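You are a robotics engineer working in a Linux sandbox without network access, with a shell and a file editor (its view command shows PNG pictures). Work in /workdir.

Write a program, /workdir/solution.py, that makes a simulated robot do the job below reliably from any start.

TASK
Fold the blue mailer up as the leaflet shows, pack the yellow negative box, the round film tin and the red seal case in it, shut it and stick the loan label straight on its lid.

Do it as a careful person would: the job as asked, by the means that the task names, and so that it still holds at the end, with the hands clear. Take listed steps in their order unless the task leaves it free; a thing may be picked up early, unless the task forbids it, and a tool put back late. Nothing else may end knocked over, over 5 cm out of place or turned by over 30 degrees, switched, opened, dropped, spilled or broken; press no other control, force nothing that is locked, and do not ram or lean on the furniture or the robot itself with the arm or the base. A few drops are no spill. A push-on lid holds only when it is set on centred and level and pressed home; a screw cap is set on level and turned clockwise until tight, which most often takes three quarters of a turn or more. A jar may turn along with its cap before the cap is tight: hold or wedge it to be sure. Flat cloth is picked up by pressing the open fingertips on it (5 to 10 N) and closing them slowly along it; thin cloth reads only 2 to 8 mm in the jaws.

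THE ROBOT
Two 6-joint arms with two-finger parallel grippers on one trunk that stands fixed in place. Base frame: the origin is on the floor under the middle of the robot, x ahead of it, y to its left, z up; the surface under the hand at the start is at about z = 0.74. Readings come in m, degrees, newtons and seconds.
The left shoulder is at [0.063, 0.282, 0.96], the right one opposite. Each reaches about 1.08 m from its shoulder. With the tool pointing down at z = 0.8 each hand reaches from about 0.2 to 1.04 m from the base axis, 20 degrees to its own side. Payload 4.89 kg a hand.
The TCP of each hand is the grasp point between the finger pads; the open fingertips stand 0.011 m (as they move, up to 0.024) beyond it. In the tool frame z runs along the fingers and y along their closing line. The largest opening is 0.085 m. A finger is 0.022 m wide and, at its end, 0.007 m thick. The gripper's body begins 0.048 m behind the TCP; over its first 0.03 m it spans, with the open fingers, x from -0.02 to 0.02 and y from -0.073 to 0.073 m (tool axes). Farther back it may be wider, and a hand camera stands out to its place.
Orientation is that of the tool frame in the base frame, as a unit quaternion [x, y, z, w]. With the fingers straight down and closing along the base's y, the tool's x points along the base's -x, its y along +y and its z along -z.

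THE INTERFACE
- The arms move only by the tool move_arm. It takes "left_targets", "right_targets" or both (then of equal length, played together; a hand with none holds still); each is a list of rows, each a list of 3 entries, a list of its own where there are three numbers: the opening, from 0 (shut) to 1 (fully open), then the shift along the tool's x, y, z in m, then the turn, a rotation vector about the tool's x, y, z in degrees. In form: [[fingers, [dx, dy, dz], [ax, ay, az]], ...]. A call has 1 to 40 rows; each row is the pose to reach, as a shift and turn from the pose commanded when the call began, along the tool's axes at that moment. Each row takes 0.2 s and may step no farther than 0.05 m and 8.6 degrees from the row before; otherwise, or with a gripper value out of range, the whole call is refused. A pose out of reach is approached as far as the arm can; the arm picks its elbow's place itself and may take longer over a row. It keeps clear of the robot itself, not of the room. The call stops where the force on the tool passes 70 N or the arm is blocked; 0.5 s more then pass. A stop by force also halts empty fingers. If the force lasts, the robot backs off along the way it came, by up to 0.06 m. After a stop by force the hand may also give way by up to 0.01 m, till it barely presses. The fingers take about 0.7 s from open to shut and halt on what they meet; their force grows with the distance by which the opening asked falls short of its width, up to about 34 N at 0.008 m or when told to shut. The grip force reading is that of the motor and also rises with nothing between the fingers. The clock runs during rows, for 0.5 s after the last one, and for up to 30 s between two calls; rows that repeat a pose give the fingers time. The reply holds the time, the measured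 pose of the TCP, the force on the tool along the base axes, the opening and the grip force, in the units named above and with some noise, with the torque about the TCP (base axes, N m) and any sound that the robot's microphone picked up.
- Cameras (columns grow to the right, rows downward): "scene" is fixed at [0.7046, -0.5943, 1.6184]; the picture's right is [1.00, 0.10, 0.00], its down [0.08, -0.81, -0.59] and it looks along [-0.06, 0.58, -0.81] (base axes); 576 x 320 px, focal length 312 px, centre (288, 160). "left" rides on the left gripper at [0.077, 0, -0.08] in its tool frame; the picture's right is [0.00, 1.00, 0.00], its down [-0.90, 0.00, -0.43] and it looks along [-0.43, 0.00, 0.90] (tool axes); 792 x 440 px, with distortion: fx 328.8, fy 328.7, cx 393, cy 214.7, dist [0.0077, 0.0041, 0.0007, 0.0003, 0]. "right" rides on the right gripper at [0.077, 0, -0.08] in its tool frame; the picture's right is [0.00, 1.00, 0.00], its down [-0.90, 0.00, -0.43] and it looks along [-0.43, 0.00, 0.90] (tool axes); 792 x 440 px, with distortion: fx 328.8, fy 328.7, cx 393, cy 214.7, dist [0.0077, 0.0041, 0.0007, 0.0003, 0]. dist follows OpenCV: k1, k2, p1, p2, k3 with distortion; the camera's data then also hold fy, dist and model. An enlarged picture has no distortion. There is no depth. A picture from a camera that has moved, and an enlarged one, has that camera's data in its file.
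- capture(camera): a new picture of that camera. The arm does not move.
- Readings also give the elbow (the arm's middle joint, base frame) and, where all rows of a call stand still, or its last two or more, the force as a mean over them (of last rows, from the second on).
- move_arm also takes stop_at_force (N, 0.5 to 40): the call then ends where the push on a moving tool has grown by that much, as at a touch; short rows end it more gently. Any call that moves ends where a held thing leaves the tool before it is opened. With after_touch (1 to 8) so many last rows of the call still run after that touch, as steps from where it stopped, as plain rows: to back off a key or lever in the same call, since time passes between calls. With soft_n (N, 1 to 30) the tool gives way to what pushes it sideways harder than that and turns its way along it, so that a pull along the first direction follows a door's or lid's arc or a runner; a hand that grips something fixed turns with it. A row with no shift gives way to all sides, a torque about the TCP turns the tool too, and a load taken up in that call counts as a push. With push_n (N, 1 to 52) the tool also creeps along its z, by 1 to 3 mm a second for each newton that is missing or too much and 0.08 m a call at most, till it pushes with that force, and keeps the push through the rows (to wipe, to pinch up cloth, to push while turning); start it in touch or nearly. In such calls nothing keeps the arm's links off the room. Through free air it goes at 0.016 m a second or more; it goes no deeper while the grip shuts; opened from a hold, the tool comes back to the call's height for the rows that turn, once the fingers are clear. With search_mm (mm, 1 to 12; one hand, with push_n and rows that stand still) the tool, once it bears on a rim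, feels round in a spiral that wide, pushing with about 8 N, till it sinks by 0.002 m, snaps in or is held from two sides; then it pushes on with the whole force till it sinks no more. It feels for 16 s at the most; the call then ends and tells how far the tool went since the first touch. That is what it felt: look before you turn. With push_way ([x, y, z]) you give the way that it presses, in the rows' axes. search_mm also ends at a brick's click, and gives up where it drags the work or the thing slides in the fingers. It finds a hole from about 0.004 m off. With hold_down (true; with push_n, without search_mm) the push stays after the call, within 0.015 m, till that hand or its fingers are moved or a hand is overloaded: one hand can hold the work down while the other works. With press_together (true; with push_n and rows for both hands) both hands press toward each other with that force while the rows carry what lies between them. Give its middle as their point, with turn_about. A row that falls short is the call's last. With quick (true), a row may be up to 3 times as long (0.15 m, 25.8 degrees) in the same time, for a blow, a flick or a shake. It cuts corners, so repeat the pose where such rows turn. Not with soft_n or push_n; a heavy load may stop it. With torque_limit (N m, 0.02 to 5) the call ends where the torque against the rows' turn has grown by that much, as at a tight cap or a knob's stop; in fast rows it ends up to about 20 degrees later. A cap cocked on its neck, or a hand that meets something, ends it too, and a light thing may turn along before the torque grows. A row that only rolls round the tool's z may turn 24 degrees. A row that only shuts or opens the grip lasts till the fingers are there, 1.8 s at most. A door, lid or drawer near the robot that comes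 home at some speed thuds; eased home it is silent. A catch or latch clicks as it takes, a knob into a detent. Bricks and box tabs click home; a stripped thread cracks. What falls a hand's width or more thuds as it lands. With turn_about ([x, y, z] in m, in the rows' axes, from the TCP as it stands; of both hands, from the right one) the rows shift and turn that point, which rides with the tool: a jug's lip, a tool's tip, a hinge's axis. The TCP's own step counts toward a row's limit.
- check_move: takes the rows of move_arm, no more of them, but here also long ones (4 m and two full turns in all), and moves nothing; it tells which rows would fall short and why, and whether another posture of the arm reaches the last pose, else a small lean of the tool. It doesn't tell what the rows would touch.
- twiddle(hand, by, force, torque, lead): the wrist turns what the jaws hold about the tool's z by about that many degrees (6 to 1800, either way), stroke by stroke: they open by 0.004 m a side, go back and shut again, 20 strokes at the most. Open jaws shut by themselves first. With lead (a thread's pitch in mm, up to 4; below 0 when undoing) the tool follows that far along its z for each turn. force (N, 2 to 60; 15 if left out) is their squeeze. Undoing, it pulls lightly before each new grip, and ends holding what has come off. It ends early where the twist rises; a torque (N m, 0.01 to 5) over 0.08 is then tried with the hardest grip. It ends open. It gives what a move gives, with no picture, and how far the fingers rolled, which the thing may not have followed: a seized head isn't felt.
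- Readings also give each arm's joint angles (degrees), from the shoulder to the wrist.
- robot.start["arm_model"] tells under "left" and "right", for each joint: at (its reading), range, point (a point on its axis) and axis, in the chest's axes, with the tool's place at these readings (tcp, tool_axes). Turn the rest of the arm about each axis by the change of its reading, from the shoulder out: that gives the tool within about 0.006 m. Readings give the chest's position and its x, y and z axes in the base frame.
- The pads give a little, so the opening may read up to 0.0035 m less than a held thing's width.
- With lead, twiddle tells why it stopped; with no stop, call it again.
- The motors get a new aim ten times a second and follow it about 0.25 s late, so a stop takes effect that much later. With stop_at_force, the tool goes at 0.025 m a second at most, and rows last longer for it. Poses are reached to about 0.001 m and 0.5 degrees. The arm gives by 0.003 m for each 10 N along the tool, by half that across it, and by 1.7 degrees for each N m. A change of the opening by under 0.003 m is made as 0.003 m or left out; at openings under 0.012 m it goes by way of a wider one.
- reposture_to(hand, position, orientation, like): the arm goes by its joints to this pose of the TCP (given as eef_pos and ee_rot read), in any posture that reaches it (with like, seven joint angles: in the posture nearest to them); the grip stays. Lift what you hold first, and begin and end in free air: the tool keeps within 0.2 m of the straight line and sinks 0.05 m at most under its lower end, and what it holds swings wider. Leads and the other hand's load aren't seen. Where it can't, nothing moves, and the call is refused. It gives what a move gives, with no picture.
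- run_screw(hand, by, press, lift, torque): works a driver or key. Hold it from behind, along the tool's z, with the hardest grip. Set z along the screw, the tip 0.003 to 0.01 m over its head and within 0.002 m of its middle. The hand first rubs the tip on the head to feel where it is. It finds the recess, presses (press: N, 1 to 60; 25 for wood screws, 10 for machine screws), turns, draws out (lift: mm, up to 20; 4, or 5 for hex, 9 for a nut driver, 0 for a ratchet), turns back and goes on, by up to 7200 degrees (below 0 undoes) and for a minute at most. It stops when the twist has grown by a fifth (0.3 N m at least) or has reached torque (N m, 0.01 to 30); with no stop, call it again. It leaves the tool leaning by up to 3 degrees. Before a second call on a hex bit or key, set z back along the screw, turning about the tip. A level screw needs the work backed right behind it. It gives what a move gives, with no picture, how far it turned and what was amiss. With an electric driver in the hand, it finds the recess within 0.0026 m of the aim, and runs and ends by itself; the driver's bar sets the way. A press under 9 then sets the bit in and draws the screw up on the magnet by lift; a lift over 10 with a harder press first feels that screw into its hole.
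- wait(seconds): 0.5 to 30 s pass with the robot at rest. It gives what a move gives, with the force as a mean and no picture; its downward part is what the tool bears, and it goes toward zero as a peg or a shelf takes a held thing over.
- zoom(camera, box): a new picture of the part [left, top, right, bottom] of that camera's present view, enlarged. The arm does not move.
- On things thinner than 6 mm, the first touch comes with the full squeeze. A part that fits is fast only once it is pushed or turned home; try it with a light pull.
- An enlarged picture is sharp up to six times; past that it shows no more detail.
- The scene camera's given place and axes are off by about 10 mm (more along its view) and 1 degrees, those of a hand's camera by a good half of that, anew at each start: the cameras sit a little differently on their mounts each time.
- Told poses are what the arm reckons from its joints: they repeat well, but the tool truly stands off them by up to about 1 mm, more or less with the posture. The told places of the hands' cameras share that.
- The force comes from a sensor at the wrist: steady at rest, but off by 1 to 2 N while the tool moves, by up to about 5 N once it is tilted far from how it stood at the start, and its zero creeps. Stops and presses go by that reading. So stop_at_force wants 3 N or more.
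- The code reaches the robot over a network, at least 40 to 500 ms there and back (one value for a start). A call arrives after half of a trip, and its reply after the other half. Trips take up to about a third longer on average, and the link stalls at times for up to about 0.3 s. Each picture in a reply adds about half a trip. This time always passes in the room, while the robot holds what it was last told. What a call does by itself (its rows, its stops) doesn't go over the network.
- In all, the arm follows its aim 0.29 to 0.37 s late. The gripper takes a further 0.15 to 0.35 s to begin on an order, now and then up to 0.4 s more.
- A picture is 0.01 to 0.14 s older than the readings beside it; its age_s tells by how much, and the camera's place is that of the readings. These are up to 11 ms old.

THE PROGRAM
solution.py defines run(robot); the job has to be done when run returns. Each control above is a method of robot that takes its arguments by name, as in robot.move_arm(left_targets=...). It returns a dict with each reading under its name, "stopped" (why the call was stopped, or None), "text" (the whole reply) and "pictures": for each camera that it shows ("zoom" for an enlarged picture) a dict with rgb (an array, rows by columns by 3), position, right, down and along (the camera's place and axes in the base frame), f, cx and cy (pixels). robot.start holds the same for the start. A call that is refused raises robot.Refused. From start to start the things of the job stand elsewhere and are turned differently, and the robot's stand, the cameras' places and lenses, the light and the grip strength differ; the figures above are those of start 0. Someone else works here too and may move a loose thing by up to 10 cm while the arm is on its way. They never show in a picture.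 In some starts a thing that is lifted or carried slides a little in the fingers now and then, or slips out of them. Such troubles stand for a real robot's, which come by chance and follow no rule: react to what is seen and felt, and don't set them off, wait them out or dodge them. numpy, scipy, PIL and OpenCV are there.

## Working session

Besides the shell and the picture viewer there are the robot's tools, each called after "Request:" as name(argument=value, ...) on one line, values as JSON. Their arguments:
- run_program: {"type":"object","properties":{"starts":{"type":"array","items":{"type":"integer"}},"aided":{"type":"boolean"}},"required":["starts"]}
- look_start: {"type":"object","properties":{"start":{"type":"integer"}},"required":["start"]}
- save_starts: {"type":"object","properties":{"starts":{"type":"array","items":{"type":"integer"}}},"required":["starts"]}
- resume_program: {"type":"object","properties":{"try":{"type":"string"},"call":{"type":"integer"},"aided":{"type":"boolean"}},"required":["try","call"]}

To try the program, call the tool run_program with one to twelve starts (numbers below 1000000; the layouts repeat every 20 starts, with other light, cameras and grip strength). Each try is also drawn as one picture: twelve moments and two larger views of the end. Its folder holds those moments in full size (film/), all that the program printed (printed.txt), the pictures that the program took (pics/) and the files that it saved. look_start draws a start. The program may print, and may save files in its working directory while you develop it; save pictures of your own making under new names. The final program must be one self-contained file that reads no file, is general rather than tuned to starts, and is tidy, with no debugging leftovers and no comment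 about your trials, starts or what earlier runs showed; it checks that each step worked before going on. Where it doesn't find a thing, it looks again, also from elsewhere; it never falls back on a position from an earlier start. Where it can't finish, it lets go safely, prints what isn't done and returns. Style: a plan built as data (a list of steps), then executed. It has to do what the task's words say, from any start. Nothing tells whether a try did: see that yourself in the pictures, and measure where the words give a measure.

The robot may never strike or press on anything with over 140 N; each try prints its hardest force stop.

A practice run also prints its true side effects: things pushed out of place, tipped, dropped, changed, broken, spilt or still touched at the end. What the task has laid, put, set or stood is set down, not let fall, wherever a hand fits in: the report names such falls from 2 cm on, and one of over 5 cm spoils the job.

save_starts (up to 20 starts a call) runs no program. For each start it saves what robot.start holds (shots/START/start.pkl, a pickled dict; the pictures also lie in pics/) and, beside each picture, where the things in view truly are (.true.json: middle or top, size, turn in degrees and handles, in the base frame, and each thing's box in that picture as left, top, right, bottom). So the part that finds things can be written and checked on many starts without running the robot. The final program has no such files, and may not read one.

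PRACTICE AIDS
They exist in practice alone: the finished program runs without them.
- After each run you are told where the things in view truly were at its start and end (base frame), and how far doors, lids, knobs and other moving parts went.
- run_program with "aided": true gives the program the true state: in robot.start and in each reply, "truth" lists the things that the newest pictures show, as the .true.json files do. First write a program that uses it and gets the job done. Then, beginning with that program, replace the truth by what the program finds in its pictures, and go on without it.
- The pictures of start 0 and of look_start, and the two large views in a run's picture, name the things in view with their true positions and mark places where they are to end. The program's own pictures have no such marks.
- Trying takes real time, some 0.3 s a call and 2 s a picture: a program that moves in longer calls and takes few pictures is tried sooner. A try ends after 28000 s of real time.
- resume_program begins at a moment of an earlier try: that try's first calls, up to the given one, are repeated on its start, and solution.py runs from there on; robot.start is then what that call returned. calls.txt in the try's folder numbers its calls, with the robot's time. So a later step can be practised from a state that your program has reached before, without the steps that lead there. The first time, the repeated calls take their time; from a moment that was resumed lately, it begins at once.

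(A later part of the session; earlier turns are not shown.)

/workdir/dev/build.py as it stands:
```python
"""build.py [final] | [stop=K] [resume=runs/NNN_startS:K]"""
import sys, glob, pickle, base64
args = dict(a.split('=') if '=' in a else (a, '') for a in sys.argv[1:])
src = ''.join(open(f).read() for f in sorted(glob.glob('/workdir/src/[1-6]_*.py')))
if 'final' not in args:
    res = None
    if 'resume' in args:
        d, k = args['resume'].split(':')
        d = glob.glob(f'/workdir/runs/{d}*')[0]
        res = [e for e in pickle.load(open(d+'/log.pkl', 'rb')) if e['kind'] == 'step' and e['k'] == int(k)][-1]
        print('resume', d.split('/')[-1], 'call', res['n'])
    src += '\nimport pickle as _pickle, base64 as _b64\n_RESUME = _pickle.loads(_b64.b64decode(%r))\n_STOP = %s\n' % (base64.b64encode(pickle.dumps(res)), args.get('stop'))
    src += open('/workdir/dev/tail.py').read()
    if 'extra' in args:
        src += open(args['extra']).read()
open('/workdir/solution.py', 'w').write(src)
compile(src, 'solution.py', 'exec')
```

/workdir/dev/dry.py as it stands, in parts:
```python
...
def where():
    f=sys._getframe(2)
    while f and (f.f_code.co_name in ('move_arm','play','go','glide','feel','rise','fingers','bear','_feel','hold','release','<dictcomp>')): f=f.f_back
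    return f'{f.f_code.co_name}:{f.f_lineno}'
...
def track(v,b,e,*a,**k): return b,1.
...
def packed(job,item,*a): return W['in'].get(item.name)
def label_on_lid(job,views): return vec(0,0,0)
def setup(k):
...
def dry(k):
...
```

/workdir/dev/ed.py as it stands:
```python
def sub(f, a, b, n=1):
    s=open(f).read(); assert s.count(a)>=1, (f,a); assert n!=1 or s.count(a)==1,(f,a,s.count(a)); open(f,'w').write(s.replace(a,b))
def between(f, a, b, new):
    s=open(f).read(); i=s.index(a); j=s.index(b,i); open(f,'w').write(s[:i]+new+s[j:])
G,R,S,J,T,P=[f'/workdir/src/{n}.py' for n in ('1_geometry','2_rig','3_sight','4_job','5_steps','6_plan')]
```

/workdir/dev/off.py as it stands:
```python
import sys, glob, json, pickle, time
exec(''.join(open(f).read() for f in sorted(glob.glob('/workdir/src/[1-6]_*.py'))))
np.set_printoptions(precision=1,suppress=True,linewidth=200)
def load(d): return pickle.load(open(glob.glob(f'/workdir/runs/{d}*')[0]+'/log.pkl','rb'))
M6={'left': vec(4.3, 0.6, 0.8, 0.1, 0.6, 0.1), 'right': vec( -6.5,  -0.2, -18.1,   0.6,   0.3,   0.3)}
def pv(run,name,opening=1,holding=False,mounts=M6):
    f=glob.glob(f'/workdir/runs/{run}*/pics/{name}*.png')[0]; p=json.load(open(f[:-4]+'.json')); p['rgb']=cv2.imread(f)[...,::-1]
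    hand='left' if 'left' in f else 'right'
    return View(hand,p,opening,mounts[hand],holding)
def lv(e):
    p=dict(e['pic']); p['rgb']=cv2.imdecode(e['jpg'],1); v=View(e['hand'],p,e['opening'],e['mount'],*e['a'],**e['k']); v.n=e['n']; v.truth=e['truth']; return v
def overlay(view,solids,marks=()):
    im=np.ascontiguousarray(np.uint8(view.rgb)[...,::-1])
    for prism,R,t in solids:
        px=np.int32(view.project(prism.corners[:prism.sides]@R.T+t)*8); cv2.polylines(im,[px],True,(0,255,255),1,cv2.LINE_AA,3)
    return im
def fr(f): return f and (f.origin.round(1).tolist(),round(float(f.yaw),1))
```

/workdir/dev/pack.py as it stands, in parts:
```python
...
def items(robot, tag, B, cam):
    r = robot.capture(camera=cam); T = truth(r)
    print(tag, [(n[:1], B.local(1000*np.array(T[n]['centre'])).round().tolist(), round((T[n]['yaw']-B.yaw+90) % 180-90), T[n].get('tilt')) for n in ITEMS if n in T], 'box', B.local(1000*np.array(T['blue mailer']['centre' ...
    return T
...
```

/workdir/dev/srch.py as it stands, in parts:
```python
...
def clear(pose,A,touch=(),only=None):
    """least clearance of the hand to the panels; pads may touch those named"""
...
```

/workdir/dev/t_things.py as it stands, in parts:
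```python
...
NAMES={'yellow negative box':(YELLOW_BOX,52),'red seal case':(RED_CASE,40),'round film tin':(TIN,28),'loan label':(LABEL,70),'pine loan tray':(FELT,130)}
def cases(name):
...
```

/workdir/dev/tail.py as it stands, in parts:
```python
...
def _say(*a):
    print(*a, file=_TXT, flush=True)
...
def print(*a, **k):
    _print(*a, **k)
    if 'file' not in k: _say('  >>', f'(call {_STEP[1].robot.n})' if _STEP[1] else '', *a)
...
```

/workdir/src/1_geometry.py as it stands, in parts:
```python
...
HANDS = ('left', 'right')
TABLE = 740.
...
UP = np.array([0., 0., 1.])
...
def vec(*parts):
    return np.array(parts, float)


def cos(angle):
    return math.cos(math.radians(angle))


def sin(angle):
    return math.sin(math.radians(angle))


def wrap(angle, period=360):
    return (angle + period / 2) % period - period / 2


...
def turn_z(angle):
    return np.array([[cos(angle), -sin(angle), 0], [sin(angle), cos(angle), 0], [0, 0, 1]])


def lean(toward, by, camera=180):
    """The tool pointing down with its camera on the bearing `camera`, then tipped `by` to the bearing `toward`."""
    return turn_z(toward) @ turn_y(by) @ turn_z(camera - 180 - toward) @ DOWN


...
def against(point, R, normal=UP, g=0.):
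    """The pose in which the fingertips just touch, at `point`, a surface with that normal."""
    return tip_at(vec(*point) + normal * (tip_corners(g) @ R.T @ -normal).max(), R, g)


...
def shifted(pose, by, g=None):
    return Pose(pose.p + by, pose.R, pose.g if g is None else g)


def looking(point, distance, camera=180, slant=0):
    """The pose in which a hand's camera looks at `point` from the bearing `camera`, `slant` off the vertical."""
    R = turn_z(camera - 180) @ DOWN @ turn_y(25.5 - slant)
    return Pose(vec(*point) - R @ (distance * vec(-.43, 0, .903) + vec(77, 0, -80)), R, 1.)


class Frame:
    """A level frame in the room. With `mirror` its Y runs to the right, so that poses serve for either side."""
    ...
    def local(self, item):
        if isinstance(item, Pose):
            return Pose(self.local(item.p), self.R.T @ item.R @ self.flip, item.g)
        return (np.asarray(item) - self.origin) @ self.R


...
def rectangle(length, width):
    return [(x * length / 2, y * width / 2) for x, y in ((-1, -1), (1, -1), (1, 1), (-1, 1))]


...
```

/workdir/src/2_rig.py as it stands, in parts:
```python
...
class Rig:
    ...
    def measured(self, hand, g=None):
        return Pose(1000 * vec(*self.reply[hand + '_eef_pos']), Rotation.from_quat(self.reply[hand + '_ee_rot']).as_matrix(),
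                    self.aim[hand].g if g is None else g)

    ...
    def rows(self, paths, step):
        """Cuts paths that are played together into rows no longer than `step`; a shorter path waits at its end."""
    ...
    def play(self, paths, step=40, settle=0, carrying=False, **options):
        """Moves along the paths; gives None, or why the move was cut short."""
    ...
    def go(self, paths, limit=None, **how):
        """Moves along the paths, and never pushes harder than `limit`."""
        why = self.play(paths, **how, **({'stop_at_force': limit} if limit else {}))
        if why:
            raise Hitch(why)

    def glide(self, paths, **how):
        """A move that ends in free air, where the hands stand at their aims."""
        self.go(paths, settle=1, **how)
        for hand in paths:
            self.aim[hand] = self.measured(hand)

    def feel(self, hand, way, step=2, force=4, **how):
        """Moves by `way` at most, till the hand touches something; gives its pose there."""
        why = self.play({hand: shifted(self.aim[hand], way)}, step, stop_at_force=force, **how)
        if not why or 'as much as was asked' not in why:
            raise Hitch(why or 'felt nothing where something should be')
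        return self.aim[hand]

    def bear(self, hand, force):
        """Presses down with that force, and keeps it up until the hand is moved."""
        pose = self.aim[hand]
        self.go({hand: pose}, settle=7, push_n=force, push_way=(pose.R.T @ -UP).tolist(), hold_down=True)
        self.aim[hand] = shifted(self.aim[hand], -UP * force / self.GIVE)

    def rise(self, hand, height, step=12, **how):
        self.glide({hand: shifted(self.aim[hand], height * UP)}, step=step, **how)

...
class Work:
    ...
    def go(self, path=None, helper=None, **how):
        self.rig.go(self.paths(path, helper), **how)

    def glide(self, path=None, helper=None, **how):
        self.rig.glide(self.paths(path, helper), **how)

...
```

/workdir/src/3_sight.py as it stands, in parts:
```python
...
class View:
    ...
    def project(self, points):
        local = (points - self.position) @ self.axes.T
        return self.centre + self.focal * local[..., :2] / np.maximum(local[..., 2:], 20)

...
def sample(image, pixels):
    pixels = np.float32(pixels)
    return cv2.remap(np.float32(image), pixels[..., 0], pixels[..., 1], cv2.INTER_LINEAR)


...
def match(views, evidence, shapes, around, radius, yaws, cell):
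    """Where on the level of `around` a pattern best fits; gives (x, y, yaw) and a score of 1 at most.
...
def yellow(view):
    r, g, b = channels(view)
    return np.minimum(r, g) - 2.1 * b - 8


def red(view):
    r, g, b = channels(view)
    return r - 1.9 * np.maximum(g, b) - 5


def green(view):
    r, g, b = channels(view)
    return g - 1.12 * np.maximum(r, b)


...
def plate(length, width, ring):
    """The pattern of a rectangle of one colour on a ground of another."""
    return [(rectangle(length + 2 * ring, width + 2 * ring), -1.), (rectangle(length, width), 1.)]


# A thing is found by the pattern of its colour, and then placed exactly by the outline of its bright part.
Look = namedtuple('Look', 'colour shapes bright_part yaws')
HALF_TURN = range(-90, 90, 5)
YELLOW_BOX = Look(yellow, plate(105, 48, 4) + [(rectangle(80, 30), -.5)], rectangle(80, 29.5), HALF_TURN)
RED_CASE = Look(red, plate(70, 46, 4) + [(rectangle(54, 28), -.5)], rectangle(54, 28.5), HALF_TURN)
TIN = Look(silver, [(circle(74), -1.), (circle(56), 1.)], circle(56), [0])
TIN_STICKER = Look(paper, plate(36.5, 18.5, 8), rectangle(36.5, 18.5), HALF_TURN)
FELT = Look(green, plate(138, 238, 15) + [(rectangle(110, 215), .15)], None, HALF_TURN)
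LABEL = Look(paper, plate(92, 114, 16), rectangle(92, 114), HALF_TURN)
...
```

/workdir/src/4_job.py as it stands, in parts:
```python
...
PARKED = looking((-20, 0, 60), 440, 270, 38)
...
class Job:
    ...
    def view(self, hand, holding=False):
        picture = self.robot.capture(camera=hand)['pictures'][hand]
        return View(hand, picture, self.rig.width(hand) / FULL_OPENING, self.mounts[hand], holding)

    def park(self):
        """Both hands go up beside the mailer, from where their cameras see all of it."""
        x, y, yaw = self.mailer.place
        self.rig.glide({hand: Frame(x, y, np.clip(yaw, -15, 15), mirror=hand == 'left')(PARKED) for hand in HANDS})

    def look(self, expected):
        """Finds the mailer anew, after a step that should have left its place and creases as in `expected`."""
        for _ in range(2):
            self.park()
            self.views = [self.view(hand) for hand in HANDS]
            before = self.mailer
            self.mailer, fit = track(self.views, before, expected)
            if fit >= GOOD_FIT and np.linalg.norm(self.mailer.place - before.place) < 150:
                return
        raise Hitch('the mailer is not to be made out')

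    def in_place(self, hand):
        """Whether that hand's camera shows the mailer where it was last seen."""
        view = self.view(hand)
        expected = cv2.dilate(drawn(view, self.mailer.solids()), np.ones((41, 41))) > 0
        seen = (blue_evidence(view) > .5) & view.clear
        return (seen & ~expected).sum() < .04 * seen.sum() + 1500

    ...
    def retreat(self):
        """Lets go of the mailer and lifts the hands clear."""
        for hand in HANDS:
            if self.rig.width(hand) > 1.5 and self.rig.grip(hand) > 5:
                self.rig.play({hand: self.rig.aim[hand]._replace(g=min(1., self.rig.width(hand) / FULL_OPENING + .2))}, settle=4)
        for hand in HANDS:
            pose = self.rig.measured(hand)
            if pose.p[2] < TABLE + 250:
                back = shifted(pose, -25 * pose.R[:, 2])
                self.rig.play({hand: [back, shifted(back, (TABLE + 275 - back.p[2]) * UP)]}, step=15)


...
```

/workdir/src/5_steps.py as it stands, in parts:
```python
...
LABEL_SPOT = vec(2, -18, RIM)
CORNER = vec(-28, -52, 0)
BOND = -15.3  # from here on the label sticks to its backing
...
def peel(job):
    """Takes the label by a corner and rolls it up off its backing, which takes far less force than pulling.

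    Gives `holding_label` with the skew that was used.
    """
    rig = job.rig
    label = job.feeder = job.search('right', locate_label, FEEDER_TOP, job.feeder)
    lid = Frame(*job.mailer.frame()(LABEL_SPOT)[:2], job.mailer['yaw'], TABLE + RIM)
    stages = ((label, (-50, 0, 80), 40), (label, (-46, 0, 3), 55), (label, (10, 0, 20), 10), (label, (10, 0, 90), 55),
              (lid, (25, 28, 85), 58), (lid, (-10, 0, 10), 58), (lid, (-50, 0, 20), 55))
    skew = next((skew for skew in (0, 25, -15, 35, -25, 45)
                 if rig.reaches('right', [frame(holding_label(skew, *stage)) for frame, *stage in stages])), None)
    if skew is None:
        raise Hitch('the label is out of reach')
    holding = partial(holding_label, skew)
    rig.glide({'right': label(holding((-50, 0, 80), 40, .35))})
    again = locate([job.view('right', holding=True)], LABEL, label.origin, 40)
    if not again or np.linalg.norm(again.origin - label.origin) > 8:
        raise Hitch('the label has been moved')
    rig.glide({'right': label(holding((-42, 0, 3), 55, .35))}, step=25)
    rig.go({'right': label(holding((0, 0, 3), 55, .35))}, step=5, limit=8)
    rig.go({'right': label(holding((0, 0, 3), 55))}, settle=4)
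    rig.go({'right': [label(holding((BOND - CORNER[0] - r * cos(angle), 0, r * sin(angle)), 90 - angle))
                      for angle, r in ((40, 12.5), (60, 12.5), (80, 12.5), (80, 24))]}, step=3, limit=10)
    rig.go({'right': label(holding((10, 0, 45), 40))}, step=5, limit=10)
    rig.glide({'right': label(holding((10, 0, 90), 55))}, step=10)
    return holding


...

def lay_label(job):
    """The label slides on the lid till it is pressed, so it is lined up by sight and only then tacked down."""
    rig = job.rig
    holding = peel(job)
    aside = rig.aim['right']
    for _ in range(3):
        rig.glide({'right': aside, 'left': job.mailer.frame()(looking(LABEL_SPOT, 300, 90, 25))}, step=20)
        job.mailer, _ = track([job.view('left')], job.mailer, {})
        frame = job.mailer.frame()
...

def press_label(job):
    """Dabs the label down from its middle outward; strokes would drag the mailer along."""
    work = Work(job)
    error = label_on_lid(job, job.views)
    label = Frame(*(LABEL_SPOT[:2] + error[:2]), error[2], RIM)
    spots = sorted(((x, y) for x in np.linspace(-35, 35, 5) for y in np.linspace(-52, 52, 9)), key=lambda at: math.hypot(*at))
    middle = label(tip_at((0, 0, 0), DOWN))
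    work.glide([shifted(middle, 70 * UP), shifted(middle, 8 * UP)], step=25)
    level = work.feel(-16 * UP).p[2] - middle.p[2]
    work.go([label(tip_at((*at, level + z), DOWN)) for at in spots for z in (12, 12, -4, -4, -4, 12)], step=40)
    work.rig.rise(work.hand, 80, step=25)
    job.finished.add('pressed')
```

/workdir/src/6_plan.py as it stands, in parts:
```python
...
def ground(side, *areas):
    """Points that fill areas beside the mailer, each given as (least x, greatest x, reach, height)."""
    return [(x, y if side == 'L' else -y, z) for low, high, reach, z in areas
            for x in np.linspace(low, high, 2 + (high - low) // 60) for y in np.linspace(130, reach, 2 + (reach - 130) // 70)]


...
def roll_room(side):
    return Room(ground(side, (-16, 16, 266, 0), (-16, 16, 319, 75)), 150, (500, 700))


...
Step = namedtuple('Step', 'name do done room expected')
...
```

View /tmp/a.png

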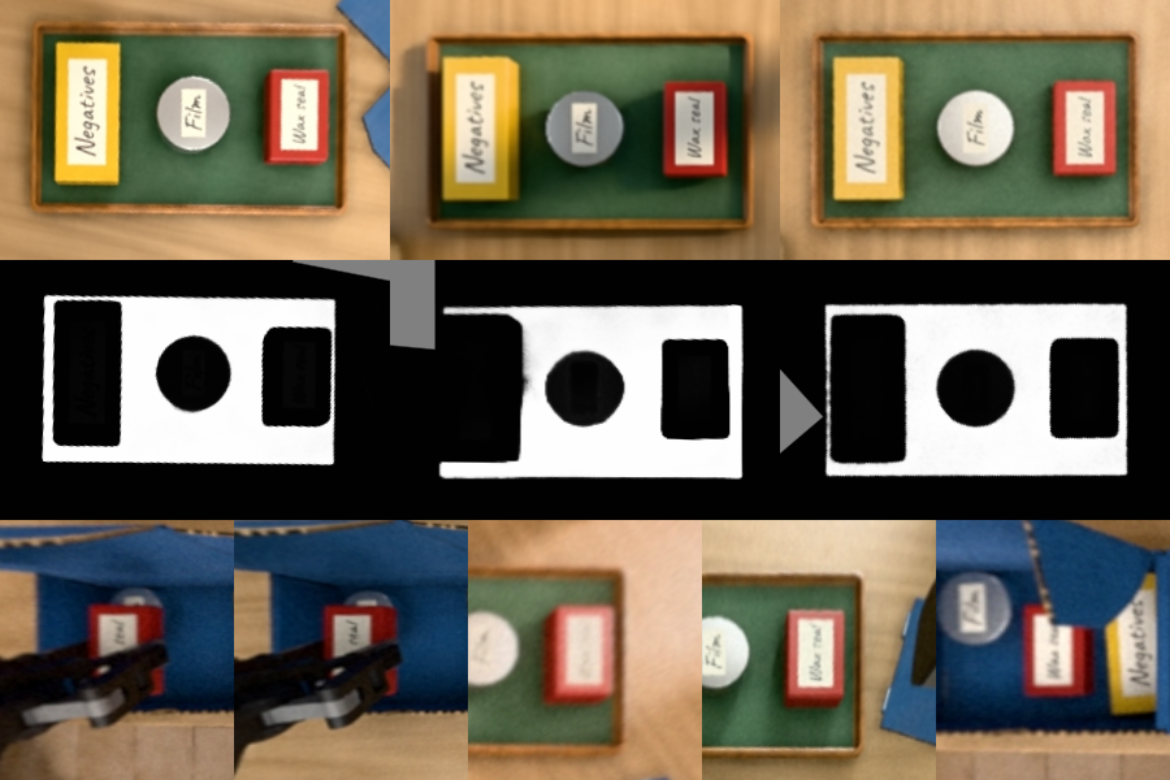

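```bash
cd /workdir; python3 - <<'E'
exec(open('/workdir/dev/ed.py').read())
sub(S,"np.minimum(r, g) - 2.1 * b - 8","np.minimum(r, g) - 1.6 * b - 8")
sub(S,"r - 1.9 * np.maximum(g, b) - 5","r - 1.5 * np.maximum(g, b) - 5")
sub(S,"g - 1.12 * np.maximum(r, b)","g - 1.08 * np.maximum(r, b) - 1")
sub(S,"plate(138, 238, 15) + [(rectangle(110, 215), .15)]","plate(130, 228, 15) + [(rectangle(90, 228), .15)]")
E
cat > /tmp/a.py <<'E'
exec(open('/workdir/dev/t_things.py').read())
import sys
for name,(look,_) in list(NAMES.items())[int(sys.argv[1])::2]:
    res=[]; fal=[]
    for tag,v,top,t in cases(name):
        if ':' in tag and int(tag.split(':')[1])>370 and 'label' not in name: continue
        ev=lambda view: np.tanh(look.colour(view) / (.02 * view.rgb.sum(-1) + 2))
        inbox='tin' in name and abs(top[1])<200
        if inbox: continue
        place,score=match([v],ev,look.shapes,top,20,[t['yaw']+(90 if 'label' in name else 0)],2)
        res.append((round(float(score),2),tag))
        if ':' not in tag or len(res)%3==0:
            m=np.ones(v.clear.shape,np.uint8); cv2.fillConvexPoly(m,np.int32(v.project(Frame(*top[:2],t['yaw'],top[2])(np.c_[rectangle(*(vec(*t['size'][:2])*1000+8)),np.zeros(4)]))),0)
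            p,s=match([v],lambda view: np.where(m>0,ev(view),-1),look.shapes,top,260,list(look.yaws)[::2],3)
            fal.append((round(float(s),2),tag,None if p is None else np.int32(p[:2]-top[:2]).tolist()))
    res.sort(); fal.sort(reverse=True); print(name,len(res),'median',res[len(res)//2]); print('  ',res[:7]); print('   false',fal[:5])
E
(python3 /tmp/a.py 0 > /tmp/f1.txt & python3 /tmp/a.py 1 > /tmp/f2.txt; wait); cat /tmp/f1.txt /tmp/f2.txt
```

```text
yellow negative box 80 median (0.67, '049_217:280')
   [(0.07, '049_217:315'), (0.12, '049_217:362'), (0.42, '049_217:279'), (0.42, '315l'), (0.44, '049_212:278'), (0.47, '048_109:2'), (0.49, '8l')]
   false [(0.4, '314l', [-165, 249]), (0.4, '303l', [12, 18]), (0.39, '317l', [12, 24]), (0.39, '301l', [-216, 15]), (0.39, '2l', [-222, 18])]
round film tin 80 median (0.88, '048_114:8')
   [(0.57, '11l'), (0.75, '305l'), (0.77, '049_205:8'), (0.79, '7l'), (0.8, '049_208:2'), (0.8, '049_208:264'), (0.8, '049_212:267')]
   false [(0.58, '309l', [186, 207]), (0.53, '319l', [111, 219]), (0.52, '13l', [57, 258]), (0.51, '15l', [-84, 12]), (0.5, '312l', [-96, -6])]
pine loan tray 42 median (0.7, '049_212:2')
   [(0.61, '048_100:2'), (0.62, '11l'), (0.62, '18l'), (0.64, '0l'), (0.64, '315l'), (0.64, '319l'), (0.64, '5l')]
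   false [(0.35, '043_6:2', [177, 96]), (0.34, '049_217:263', [237, -27]), (0.33, '049_217:357', [234, -24]), (0.33, '049_208:262', [243, -21]), (0.32, '048_114:2', [258, 144])]
red seal case 69 median (0.81, '049_208:8')
   [(0.42, '305l'), (0.63, '18l'), (0.66, '049_212:267'), (0.66, '049_212:361'), (0.66, '19l'), (0.69, '049_212:314'), (0.72, '049_217:362')]
   false [(0.36, '309l', [18, -12]), (0.36, '048_109:8', [48, 171]), (0.34, '7l', [-60, 0]), (0.33, '311l', [6, 12]), (0.32, '313l', [-9, -66])]
loan label 46 median (0.84, '049_205:14')
   [(0.62, '049_212:490'), (0.67, '6r'), (0.68, '7r'), (0.73, '303r'), (0.77, '049_217:472'), (0.77, '15r'), (0.77, '309r')]
   false [(0.46, '049_212:69', [33, -195]), (0.44, '312r', [258, 162]), (0.41, '6r', [258, 228]), (0.37, '048_103:12', [-258, 225]), (0.36, '049_212:490', [258, -57])]
```

```bash
cd /workdir; cat > /tmp/b.py <<'E'
exec(open('/workdir/dev/t_things.py').read())
C={tag:(v,top,t) for tag,v,top,t in cases('yellow negative box')}
x,y=np.meshgrid(np.arange(90,-90,-1.),np.arange(75,-75,-1.),indexing='ij'); rows=[]
for tag in ('049_217:279','315l','049_212:278','048_109:2','8l','049_208:8','049_217:280'):
    v,top,t=C[tag]; px=v.project(Frame(*top[:2],t['yaw'],top[2])(np.dstack([x,y,0*x])))
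    ev=np.tanh(yellow(v) / (.02 * v.rgb.sum(-1) + 2))
    rows.append(np.vstack([np.uint8(sample(v.rgb,px))[...,::-1],np.uint8(np.dstack([sample(ev*v.clear,px)*127+128]*3))]))
cv2.imwrite('/tmp/a.png',cv2.resize(np.hstack(rows),None,fx=1.2,fy=1.2))
E
python3 /tmp/b.py
```

```text
(no output)
```

View /tmp/a.png

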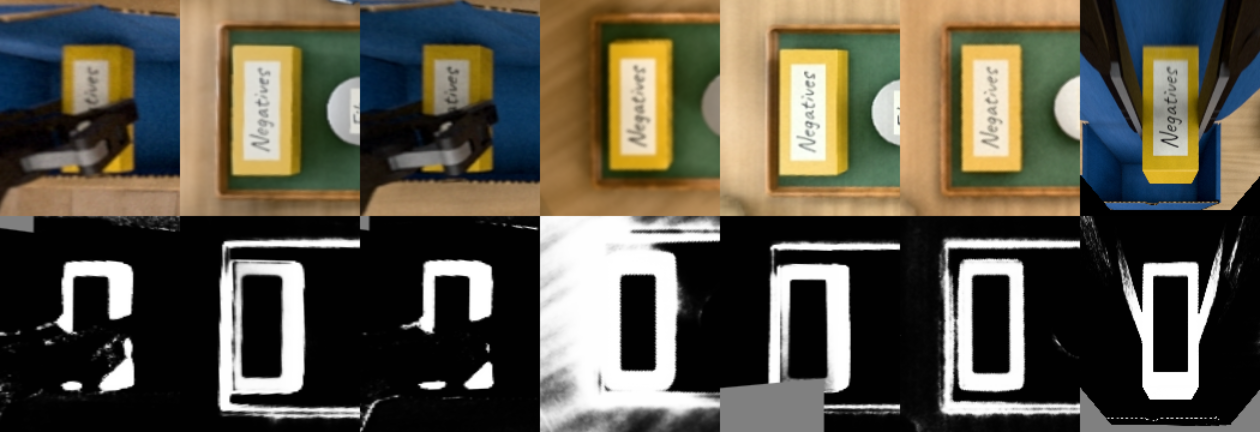

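```bash
cd /workdir; cat > /tmp/a.py <<'E'
exec(open('/workdir/dev/t_things.py').read())
import sys
name,look,size,st=[('yellow negative box',YELLOW_BOX,(105,48),(80,30)),('red seal case',RED_CASE,(70,46),(54,28))][int(sys.argv[1])]
CS=[c for c in cases(name) if not(':' in c[0] and int(c[0].split(':')[1])>370) and c[0] not in('049_217:315','049_217:362')]
for ring,w,three in ((-1,-.5,0),(-.5,-.9,0),(0,-1,1),(-.4,-1,1)):
    shapes=[(rectangle(size[0]+8,size[1]+8),ring),(rectangle(*size),1.),(rectangle(*st),w)]
    res=[]; fal=[]
    for tag,v,top,t in CS:
        e=np.tanh(look.colour(v) / (.02 * v.rgb.sum(-1) + 2))
        if three: e=np.where(e>0,e,e*(v.rgb.min(-1)>.6*np.maximum(cv2.dilate(v.rgb.min(-1),np.ones((25,25))),100)))
        place,score=match([v],lambda view:e,shapes,top,20,[t['yaw']],2)
        res.append((round(float(score),2),tag))
        if len(res)%2==0:
            m=np.ones(v.clear.shape,np.uint8); cv2.fillConvexPoly(m,np.int32(v.project(Frame(*top[:2],t['yaw'],top[2])(np.c_[rectangle(*(vec(*t['size'][:2])*1000+24)),np.zeros(4)]))),0)
            p,s=match([v],lambda view: np.where(m>0,e,three-1),shapes,top,260,list(look.yaws)[::2],3)
            fal.append((round(float(s),2),tag))
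    res.sort(); fal.sort(reverse=True); print(ring,w,three,'median',res[len(res)//2][0],res[:5],'false',fal[:3])
E
(python3 /tmp/a.py 0 > /tmp/f1.txt & python3 /tmp/a.py 1 > /tmp/f2.txt; wait); cat /tmp/f1.txt /tmp/f2.txt
```

```text
-1 -0.5 0 median 0.67 [(0.42, '049_217:279'), (0.42, '315l'), (0.44, '049_212:278'), (0.47, '048_109:2'), (0.49, '8l')] false [(0.39, '301l'), (0.37, '7l'), (0.36, '049_212:2')]
-0.5 -0.9 0 median 0.79 [(0.51, '049_217:279'), (0.52, '049_212:278'), (0.54, '049_217:308'), (0.54, '049_217:326'), (0.54, '049_217:342')] false [(0.53, '7l'), (0.48, '301l'), (0.47, '5l')]
0 -1 1 median 0.87 [(0.46, '049_212:278'), (0.48, '049_217:279'), (0.63, '049_217:342'), (0.64, '049_212:307'), (0.64, '049_217:308')] false [(0.55, '049_217:265'), (0.51, '306l'), (0.51, '048_109:10')]
-0.4 -1 1 median 0.75 [(0.4, '049_212:278'), (0.41, '049_217:279'), (0.57, '049_217:326'), (0.57, '049_217:342'), (0.58, '049_212:307')] false [(0.51, '306l'), (0.48, '049_217:265'), (0.47, '3l')]
-1 -0.5 0 median 0.81 [(0.42, '305l'), (0.63, '18l'), (0.66, '049_212:267'), (0.66, '049_212:361'), (0.66, '19l')] false [(0.32, '309l'), (0.32, '048_109:2'), (0.29, '7l')]
-0.5 -0.9 0 median 0.81 [(0.57, '305l'), (0.65, '19l'), (0.67, '049_212:361'), (0.7, '049_212:314'), (0.72, '301l')] false [(0.41, '049_208:268'), (0.39, '7l'), (0.39, '049_208:264')]
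0 -1 1 median 0.85 [(0.72, '049_212:361'), (0.74, '311l'), (0.75, '19l'), (0.76, '301l'), (0.76, '305l')] false [(0.48, '049_208:268'), (0.46, '1l'), (0.44, '049_208:264')]
-0.4 -1 1 median 0.75 [(0.62, '305l'), (0.65, '19l'), (0.66, '049_212:361'), (0.66, '311l'), (0.68, '301l')] false [(0.45, '049_208:268'), (0.43, '1l'), (0.41, '049_208:264')]
```

```bash
cd /workdir; tail -12 runs/040*/printed.txt | cut -c1-160; python3 - <<'E'
exec(open('/workdir/dev/ed.py').read())
sub(S,'''# A thing is found by''','''def labelled(length, width, sticker):
    """The pattern of a coloured thing with a white sticker."""
    return [(rectangle(length + 8, width + 8), -.5), (rectangle(length, width), 1.), (sticker, -.9)]


# A thing is found by''')
sub(S,"plate(105, 48, 4) + [(rectangle(80, 30), -.5)]","labelled(105, 48, rectangle(80, 30))")
sub(S,"plate(70, 46, 4) + [(rectangle(54, 28), -.5)]","labelled(70, 46, rectangle(54, 28))")
between(T,"    rig.go({'right': label(holding((0, 0, 3), 55))}, settle=4)","def label_on_lid",'''    pinch, *arc = (label(holding((BOND - CORNER[0] - r * cos(angle), 0, r * sin(angle)), 90 - angle))
                   for angle, r in ((35, 12.5), (60, 12.5), (80, 12.5), (80, 24)))
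    rig.go({'right': pinch}, settle=5)
    rig.play({'right': arc}, step=3)
    rig.play({'right': [label(holding((10, 0, 45), 40)), label(holding((10, 0, 90), 55))]}, step=8, settle=1)
    return holding


''')
between(T,"def lay_label(job):","def press_label",'''def line_up(job, holding):
    """Brings the label down on its place, by sight; it slides on the lid till it is pressed. Gives the hand's frame."""
    rig = job.rig
    aside = rig.aim['right']
    for _ in range(3):
        rig.glide({'right': aside, 'left': job.mailer.frame()(looking(LABEL_SPOT, 320, 90))}, step=20)
        job.mailer, _ = track([job.view('left')], job.mailer, {})
        frame = job.mailer.frame()
        carrier = Frame(*frame(LABEL_SPOT)[:2], frame.yaw, TABLE + RIM)
        rig.glide({'right': carrier(holding((25, 28, 85), 58))}, step=20)
        if job.in_place('left'):
            break
    rig.glide({'right': [carrier(holding(*stage)) for stage in (((12, 14, 45), 58), ((3, 4, 20), 58), ((0, 0, 10), 55))]}, step=6)
    for _ in range(4):
        error = label_on_lid(job, [job.view('left')])
        if error is None or (np.linalg.norm(error[:2]) < 3.5 and abs(error[2]) < 1):
            break
        middle = frame(LABEL_SPOT + vec(*error[:2], 0))
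        origin = frame(LABEL_SPOT) + turn_z(-error[2]) @ (carrier.origin - middle)
        rig.go({'right': carrier(holding(22 * UP, 58))}, step=6)
        carrier = Frame(*origin[:2], carrier.yaw - error[2], TABLE + RIM)
        rig.glide({'right': [carrier(holding(z * UP, by)) for z, by in ((22, 58), (10, 55))]}, step=6)
    return carrier


def tack(job):
    """The left hand presses the label on at two points, and stays on the second."""
    rig = job.rig
    for x, y, stay in ((13, 35, False), (23, -5, True)):
        pose = job.mailer.frame()(against(LABEL_SPOT + vec(x, y, 0), lean(90, 25, 90)))
        rig.glide({'left': [shifted(pose, 35 * UP), shifted(pose, 8 * UP)]}, step=25)
        rig.feel('left', -18 * UP, force=8)
        if stay:
            rig.bear('left', 10)
        else:
            rig.rise('left', 25)


def lay_label(job):
    """Takes the label to the lid, or back to the feeder where that fails, and slips the fingers off it."""
    rig = job.rig
    holding = peel(job)
    carrier, aside = job.feeder, rig.aim['right']
    try:
        carrier = line_up(job, holding)
        tack(job)
    finally:
        if carrier is job.feeder:
            rig.play({'right': [shifted(rig.aim['right'], 50 * UP), aside, carrier(holding(10 * UP, 55))]}, step=12)
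        rig.play({'right': carrier(holding(11 * UP, 55, .14))}, settle=3)
        rig.play({'right': [carrier(holding(offset, 55, .14)) for offset in ((-8, 0, 12), (-26, 0, 14), (-50, 0, 20))]}, step=5)
    rig.rise('left', 80)
    rig.glide({'right': carrier(holding((-50, -110, 130), 30))})


''')
between(J,"    def park(self):","    def look(",'''    def park(self):
        """Both hands go up beside the mailer, from where their cameras see all of it."""
        x, y, yaw = self.mailer.place
        poses = {hand: Frame(x, y, np.clip(yaw, -15, 15), mirror=hand == 'left')(PARKED) for hand in HANDS}
        try:
            self.rig.glide(poses)
        except Hitch:
            self.retreat()
            for hand, pose in poses.items():
                self.rig.unwind(hand, pose)
            self.rig.glide(poses)

''')
sub(J,"""        for hand in HANDS:
            pose = self.rig.measured(hand)
""","""        for hand in sorted(HANDS, key=lambda hand: -self.rig.aim[hand].p[2]):
            pose = self.rig.measured(hand)
""")
sub(R,"    def feel(self, hand, way,",'''    def unwind(self, hand, pose):
        """Goes to a pose by the joints, in a posture like that of the start."""
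        self.reply = self.robot.reposture_to(hand=hand, position=(pose.p / 1000).tolist(), like=self.robot.start[hand + '_joint angles'],
                                             orientation=Rotation.from_matrix(pose.R).as_quat().tolist())
        self.aim[hand] = self.measured(hand)

    def feel(self, hand, way,''')
E
python3 - <<'E'
import pickle
s=pickle.load(open('/workdir/shots/0/start.pkl','rb')); print(list(s), type(s['left_joint angles']))
E
cat > dev/x_label.py <<'E'

RIM = 3.; LABEL_SPOT = vec(2, -18, RIM); _TRACE = 0
def _unw(job):
    x, y, yaw = job.mailer.place
    for hand in HANDS:
        job.rig.unwind(hand, shifted(Frame(x, y, 0, mirror=hand == 'left')(PARKED), 40*UP)); _say(job.rig.reply['text'][:300])
    job.finished.add('unw')
PLAN = [PLAN[0], PLAN[17], PLAN[18], Step('unwind', _unw, lambda job: 'unw' in job.finished, None, {})]
_lol = label_on_lid
def label_on_lid(job, views):
    e = _lol(job, views); t = [t for v in views for t in v.truth or [] if t['name'] == 'loan label']
    _say('   label', [v.n for v in views], None if e is None else e.round(1), t and ((job.mailer.frame().local(1000*np.array(t[0]['centre']))-LABEL_SPOT).round(1), round(wrap(t[0]['yaw']+90-job.mailer['yaw'], 180), 1), t[0]['tilt']))
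    return e
E
python3 dev/dry.py 12 19 | cut -c1-600; python3 dev/build.py extra=dev/x_label.py
```

```text
[ 5.3 -0.4 -0.7](0, 16, 65) [(' label', [3.0, -19.0, 77.0], 0.0, 9, [0.806, 0.828])]
[ 4.5 -0.4 -0.1](0, 10, 55) [(' label', [2.0, -19.0, 74.0], -1.0, 2, [0.804, 0.824])]
[ 1.2 -0.3 -1.8]
[-0.8  0.4 -1.6]
pressed [(' label', [3.0, -20.0, 72.0], -1.0, 2, [0.802, 0.823])]
open [(' label', [3.0, -20.0, 70.0], -1.0, 2, [0.802, 0.819])]
[ 5.1 -0.6 -0.2](-8, 12) [(' label', [2.0, -20.0, 68.0], -1.0, 2, [0.802, 0.815])]
[ 5.2 -0.8 -0.4](-16, 13) [(' label', [2.0, -20.0, 65.0], -1.0, 2, [0.802, 0.807])]
[ 5.2 -0.6 -0.6](-26, 14) [(' label', [2.0, -20.0, 65.0], -1.0, 2, [0.802, 0.807])]
[ 4.8 -0.3 -0.6](-50, 20) [(' label', [2.0, -20.0, 65.0], -1.0, 2, [0.802, 0.807])]
laid [(' label', [2.0, -20.0, 65.0], -1.0, 2, [0.802, 0.807])]
laid [(' label', [2.0, -20.0, 65.0], -1.0, 2, [0.802, 0.807])]
['stopped', 'text', 'clock', 'left_eef_pos', 'left_ee_rot', 'left_wrist_force', 'left_moment', 'left_width', 'left_grasp_force', 'left_joint angles', 'left_elbow', 'right_eef_pos', 'right_ee_rot', 'right_wrist_force', 'right_moment', 'right_width', 'right_grasp_force', 'right_joint angles', 'right_elbow', 'chest position', 'chest axes', 'pictures', 'arm_model'] <class 'list'>
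12 time 930 1:[505.   5.  12.] 6:[513. -15.  -4.] 17:[591. -15.   0.]
   17 peel:1387 r joint3 -0; 17 peel:1388 r joint3 2
19 time 909 1:[649. 100.   0.] 6:[649.  80.  -8.]
   7 pry:960 r feeder -6; 7 pry:961 r feeder -6; 7 pry:962 r feeder -6; 7 pry:965 r feeder -6; 7 stand_side:1138 r feeder -7; 7 stand_side:1139 r feeder -9
```

```bash
cd /workdir; cat > /tmp/a.py <<'E'
import sys
exec(open('/workdir/dev/dry.py').read().split("if __name__")[0])
robot,job,times=dry(19)
for step in (1,2,3,5,7,8,13,15,16):
    pts=[]
    for s,P,m,w in robot.rows:
        if s==step and not w.startswith(('drag','park','pick','search','set_down','let_go')):
            for h in HANDS:
                p,_=M.hand(P[h]); l=m.frame().local(p[::3]); pts.append(l[l[:,2]<78])
    pts=np.vstack(pts); print(step)
    for z0,z1 in ((0,26),(26,78)):
        q=pts[(pts[:,2]>=z0)&(pts[:,2]<z1)]; s=''
        for y0 in (-340,-300,-270,-240,-200,-170,170,200,240):
            r=q[(q[:,1]>=y0)&(q[:,1]<y0+(40 if y0 in(-340,-240,200) else 30))]
            if len(r): s+=' | Y%.0f..%.0f X%.0f..%.0f'%(r[:,1].min(),r[:,1].max(),r[:,0].min(),r[:,0].max())
        print('  ',z0,s)
E
python3 /tmp/a.py
```

```text
1
   0 
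   26 
2
   0 
   26  | Y-151..-143 X-132..-26
3
   0  | Y-165..-140 X-104..132
   26  | Y-262..-240 X27..153 | Y-240..-200 X12..151 | Y-200..-170 X-107..150 | Y-170..-140 X-116..144 | Y184..186 X-30..14
5
   0 
   26  | Y-186..-184 X-30..14 | Y-165..-165 X-30..14
7
   0  | Y-263..-240 X-6..11 | Y-240..-228 X-6..11 | Y-164..-140 X-11..17
   26  | Y-302..-302 X-8..16 | Y-300..-270 X-20..20 | Y-270..-240 X-20..20 | Y-240..-200 X-20..20 | Y-200..-170 X-49..20 | Y-170..-140 X-62..17 | Y184..186 X-30..14
8
   0 
   26 
13
   0 
   26 
15
   0 
   26 
16
   0 
   26 
```

```bash
cd /workdir; python3 - <<'E'
exec(open('/workdir/dev/ed.py').read())
sub(P,"for x in np.linspace(low, high, 2 + (high - low) // 60) for y in np.linspace(130, reach, 2 + (reach - 130) // 70)]","for x in np.linspace(low, high, 2 + (high - low) // 45) for y in range(reach, 130, -20)]")
sub(P,"(-16, 16, 319, 75)","(-22, 22, 308, 75)")
E
(python3 dev/t_plan.py > /tmp/f1.txt & python3 dev/dry.py 19 11 2 > /tmp/f2.txt; wait); cat /tmp/f1.txt /tmp/f2.txt | cut -c1-400; python3 dev/build.py extra=dev/x_label.py
```

```text
0 [490. 930.] 1:[601. -15.   0.] | 6:[545. -45.   0.] | 17:[591. -45.   0.] 1s
1 [565. 983.] 1:[625.  60.   0.] | 6:[625.  35.   0.] 1s
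2 [458. 858.] 1:[ 529. -100.    0.] | 3:[521. -80.   8.] LACK0=2 | 6:[ 513. -115.    0.] | 17:[ 591. -110.    0.] 1s
3 [387. 776.] 1:[513.  45.   8.] | 7:[577. 100.   0.] 1s
4 [465. 910.] 1:[585.  10.   0.] | 6:[537. -15.   0.] | 17:[591. -15.   0.] 1s
5 [573. 980.] 1:[633.  50.   0.] 0s
6 [515. 958.]  0s
7 [514. 920.] 1:[585. -80.   0.] | 7:[577. -55.   0.] 1s
8 [443. 845.] 1:[569.  10.   0.] | 6:[529. -15.   0.] | 17:[591. -15.   0.] 1s
9 [377. 846.] 1:[569. -50.   4.] path 2 | 7:[577.  10.   0.] 1s
10 [550. 929.] 3:[633.  60.   8.] | 6:[609.  40.   0.] 1s
11 [419. 847.] 1:[521.  20. -12.] path 2 | 3:[553.  80.  -8.] | 6:[553.  60.  -8.] | 17:[591.  60.   0.] 1s
12 [379. 762.] 1:[505.   5.  12.] | 6:[529. -15.  -8.] | 17:[591. -15.   0.] 1s
13 [561. 963.] 1:[617. -25.   0.] 0s
14 [415. 821.] 1:[ 545. -110.    0.] | 7:[577. -75.   0.] 1s
15 [483. 875.] 6:[665. -85.   0.] 0s
16 [592. 990.] 1:[ 649. -130.    0.] 0s
17 [565. 955.] 7:[625.  10.   0.] 0s
18 [416. 833.] 17:[591. 105.   0.] 0s
19 [579. 968.] 1:[649. 100.   4.] | 6:[657.  80. -12.] | 7:[641. 145.   0.] 1s
19 time 925 1:[649. 100.   4.] 6:[657.  80. -12.] 7:[641. 145.   0.]
   16 shut_lid:1343 r spare 7
11 time 945 1:[521.  20. -12.] 3:[553.  80.  -8.] 6:[553.  60.  -8.] 17:[591.  60.   0.]
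   
2 time 943 1:[ 529. -100.    0.] 3:[521. -80.   8.]!0=2 6:[ 513. -115.    0.] 17:[ 591. -110.    0.]
   3 fold_ears:1073 r feeder -4; 17 line_up:1409 l spare 2
```

```bash
cd /workdir; sed -i 's/looking(LABEL_SPOT, 320, 90))/looking(LABEL_SPOT, 280, 90, 8))/' src/5_steps.py; python3 dev/dry.py 2 | cut -c1-400; python3 dev/build.py extra=dev/x_label.py
```

```text
2 time 943 1:[ 529. -100.    0.] 3:[521. -80.   8.]!0=2 6:[ 513. -115.    0.] 17:[ 591. -110.    0.]
   3 fold_ears:1073 r feeder -4; 17 line_up:1413  arms 3; 17 line_up:1416  arms 2
```

Request:
run_program(starts=[303,315], aided=true)

```text
start 303: the program ran to its end; ended at 233 s after 138 calls; force stops 4, the hardest at 70 N; side effects: none; picture: runs/051_start303/film.png
truly, at the start (base frame, m): blue mailer middle [0.468, 0.038, 0.741], turned -101.0 degrees; yellow negative box middle [0.62, 0.395, 0.753], turned -90.0 degrees; blue mailer inside top [0.472, 0.038, 0.743], turned -101.0 degrees; round film tin middle [0.539, 0.395, 0.753], turned -90.0 degrees; red seal case middle [0.458, 0.395, 0.753], turned -90.0 degrees; loan label middle [0.574, -0.287, 0.815], turned -91.0 degrees; pine loan tray middle [0.54, 0.395, 0.745], turned -90.0 degrees; blue mailer left inner wall middle [0.508, 0.244, 0.741], turned to 0.0 degrees (shut 90.0, open 0.0); small yellow t-shirt middle [0.799, 0.553, 0.783], its own corners (two of the hem, then the upper outer ends) [[0.736, 0.565, 0.747], [0.815, 0.577, 0.747], [0.822, 0.485, 0.766], [0.743, 0.61, 0.746]], the middle of its top edge [0.89, 0.499, 0.746], 15% lying open; blue mailer back wall middle [0.56, 0.021, 0.741], turned to 0.0 degrees (shut 90.0, open 0.0); blue mailer right back ear middle [0.534, -0.109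, 0.741], turned to 0.0 degrees (shut 90.0, open 0.0); small linen hamper middle [0.795, 0.552, 0.785], turned -90.0 degrees; blue mailer right lid wing middle [0.628, -0.115, 0.741], turned to 0.0 degrees (shut 90.0, open 0.0); blue mailer left wall top middle [0.501, 0.21, 0.741], turned to 0.0 degrees (shut 90.0, open 0.0); blue mailer lid middle [0.65, 0.004, 0.741], turned to 0.0 degrees (shut 90.0, open 0.0); blue mailer right outer wall middle [0.442, -0.099, 0.741], turned to 0.0 degrees (shut 90.0, open 0.0)
truly, at the end (base frame, m): blue mailer middle [0.59, 0.04, 0.741], turned -92.0 degrees; yellow negative box middle [0.62, 0.395, 0.753], turned -90.0 degrees; blue mailer inside top [0.594, 0.04, 0.743], turned -92.0 degrees; round film tin middle [0.539, 0.395, 0.753], turned -90.0 degrees; red seal case middle [0.458, 0.395, 0.753], turned -90.0 degrees; loan label middle [0.592, 0.022, 0.743], turned -92.0 degrees; blue mailer right wall top middle [0.584, -0.135, 0.742], turned to 0.2 degrees (shut 90.0, open 0.0); blue mailer right inner wall middle [0.583, -0.169, 0.742], turned to 0.0 degrees (shut 90.0, open 0.0); blue mailer left wall top middle [0.595, 0.215, 0.742], turned to 0.1 degrees (shut 90.0, open 0.0); blue mailer right outer wall middle [0.585, -0.1, 0.742], turned to 0.4 degrees (shut 90.0, open 0.0); blue mailer left inner wall middle [0.597, 0.249, 0.742], turned to -0.0 degrees (shut 90.0, open 0.0); label feeder middle [0.611, -0.288, 0.777], turned -91.0 degrees; blue mailer left outer wall middle [0.594, 0.18, 0.742], turned to 0.0 degrees (shut 90.0, open 0.0); blue mailer right front ear middle [0.494, -0.089, 0.742], turned to 0.4 degrees (shut 90.0, open 0.0); blue mailer left front ear middle [0.502, 0.175, 0.742], turned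 to 0.0 degrees (shut 90.0, open 0.0); blue mailer right back ear middle [0.677, -0.096, 0.742], turned to 0.5 degrees (shut 90.0, open 0.0)
truly, parts that move: blue mailer left inner wall turns from 90 (shut) to 0 (open) degrees: 0 at the start, 0 to 0 on the way, -0 at the end; blue mailer back wall turns from 90 (shut) to 0 (open) degrees: 0 at the start, 0 to 0 on the way, 0 at the end; blue mailer right back ear turns from 90 (shut) to 0 (open) degrees: 0 at the start, 0 to 0.5 on the way, 0.5 at the end; blue mailer right lid wing turns from 90 (shut) to 0 (open) degrees: 0 at the start, 0 to 0 on the way, 0 at the end; blue mailer left wall top turns from 90 (shut) to 0 (open) degrees: 0 at the start, 0 to 0.1 on the way, 0.1 at the end; blue mailer lid turns from 90 (shut) to 0 (open) degrees: 0 at the start, 0 to 0 on the way, -0 at the end; blue mailer right outer wall turns from 90 (shut) to 0 (open) degrees: 0 at the start, 0 to 0.5 on the way, 0.4 at the end; blue mailer left back ear turns from 90 (shut) to 0 (open) degrees: 0 at the start, 0 to 0 on the way, 0 at the end
Hitch in "press the label on": stopped in row 21 (right hand): the force on the tool passed its limit at 70 N (the readings are from after the stop); the commanded pose is now the measured one
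Hitch in "press the label on": stopped in row 11 (right hand): the force on the tool passed its limit at 70 N (the readings are from after the stop); the commanded pose is now the measured one
Hitch in "press the label on": stopped in row 14 (right hand): the force on the tool passed its limit at 70 N (the readings are from after the stop); the commanded pose is now the measured one
Hitch in "press the label on": stopped in row 17 (right hand): the force on the tool passed its limit at 70 N (the readings are from after the stop); the commanded pose is now the measured one
Not done: press the label on; unwind

start 315: the program ran to its end; ended at 95 s after 95 calls; force stops 0; side effects: none; picture: runs/051_start315/film.png
truly, at the start (base frame, m): blue mailer middle [0.566, -0.048, 0.741], turned -102.0 degrees; yellow negative box middle [0.708, 0.273, 0.753], turned -92.0 degrees; blue mailer inside top [0.57, -0.049, 0.743], turned -102.0 degrees; round film tin middle [0.627, 0.276, 0.753], turned -92.0 degrees; red seal case middle [0.546, 0.279, 0.753], turned -92.0 degrees; loan label middle [0.536, -0.405, 0.815], turned -94.0 degrees; pine loan tray middle [0.628, 0.276, 0.745], turned -92.0 degrees; blue mailer right outer wall middle [0.537, -0.185, 0.741], turned to 0.0 degrees (shut 90.0, open 0.0); blue mailer right wall top middle [0.53, -0.219, 0.741], turned to 0.0 degrees (shut 90.0, open 0.0); blue mailer right front ear middle [0.449, -0.159, 0.741], turned to -0.0 degrees (shut 90.0, open 0.0); blue mailer right back ear middle [0.629, -0.197, 0.741], turned to 0.0 degrees (shut 90.0, open 0.0); blue mailer right inner wall middle [0.523, -0.253, 0.741], turned to 0.0 degrees (shut 90.0, open 0.0); blue mailer left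 inner wall middle [0.61, 0.157, 0.741], turned to 0.0 degrees (shut 90.0, open 0.0); blue mailer front wall middle [0.476, -0.029, 0.741], turned to 0.0 degrees (shut 90.0, open 0.0); blue mailer back wall middle [0.658, -0.067, 0.741], turned to 0.0 degrees (shut 90.0, open 0.0); blue mailer left wall top middle [0.602, 0.123, 0.741], turned to 0.0 degrees (shut 90.0, open 0.0)
truly, at the end (base frame, m): blue mailer middle [0.586, -0.063, 0.742], turned -92.0 degrees; yellow negative box middle [0.708, 0.273, 0.753], turned -92.0 degrees; blue mailer inside top [0.59, -0.063, 0.743], turned -92.0 degrees; round film tin middle [0.627, 0.276, 0.753], turned -92.0 degrees; red seal case middle [0.546, 0.279, 0.753], turned -92.0 degrees; loan label middle [0.536, -0.405, 0.815], turned -94.0 degrees; blue mailer right wall top middle [0.579, -0.238, 0.742], turned to 0.2 degrees (shut 90.0, open 0.0); blue mailer left wall top middle [0.593, 0.112, 0.742], turned to 0.1 degrees (shut 90.0, open 0.0); blue mailer right inner wall middle [0.578, -0.272, 0.742], turned to 0.0 degrees (shut 90.0, open 0.0); blue mailer left inner wall middle [0.594, 0.146, 0.742], turned to 0.0 degrees (shut 90.0, open 0.0); blue mailer right outer wall middle [0.58, -0.203, 0.742], turned to -0.0 degrees (shut 90.0, open 0.0); blue mailer left outer wall middle [0.591, 0.077, 0.742], turned to -0.0 degrees (shut 90.0, open 0.0); label feeder middle [0.573, -0.408, 0.777], turned -94.0 degrees; blue mailer left front ear middle [0.499, 0.073, 0.742], turned to 0.0 degrees (shut 90.0, open 0.0); blue mailer right front ear middle [0.489, -0.192, 0.742], turned to 0.0 degrees (shut 90.0, open 0.0); blue mailer right back ear middle [0.672, -0.199, 0.742], turned to 0.0 degrees (shut 90.0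, open 0.0)
truly, parts that move: blue mailer right outer wall turns from 90 (shut) to 0 (open) degrees: 0 at the start, 0 to 0 on the way, -0 at the end; blue mailer right wall top turns from 90 (shut) to 0 (open) degrees: 0 at the start, 0 to 0.2 on the way, 0.2 at the end; blue mailer right front ear turns from 90 (shut) to 0 (open) degrees: -0 at the start, -0 to -0 on the way, 0 at the end; blue mailer right back ear turns from 90 (shut) to 0 (open) degrees: 0 at the start, 0 to 0 on the way, 0 at the end; blue mailer right inner wall turns from 90 (shut) to 0 (open) degrees: 0 at the start, 0 to 0 on the way, 0 at the end; blue mailer left inner wall turns from 90 (shut) to 0 (open) degrees: 0 at the start, 0 to 0 on the way, 0 at the end; blue mailer front wall turns from 90 (shut) to 0 (open) degrees: 0 at the start, 0 to 0 on the way, 0 at the end; blue mailer back wall turns from 90 (shut) to 0 (open) degrees: 0 at the start, 0 to 0 on the way, -0 at the end
Hitch in "lay the label on the lid": the label has been moved
Hitch in "lay the label on the lid": the label has been moved
Hitch in "lay the label on the lid": the label has been moved
Hitch in "lay the label on the lid": the label has been moved
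Not done: lay the label on the lid; press the label on; unwind
```

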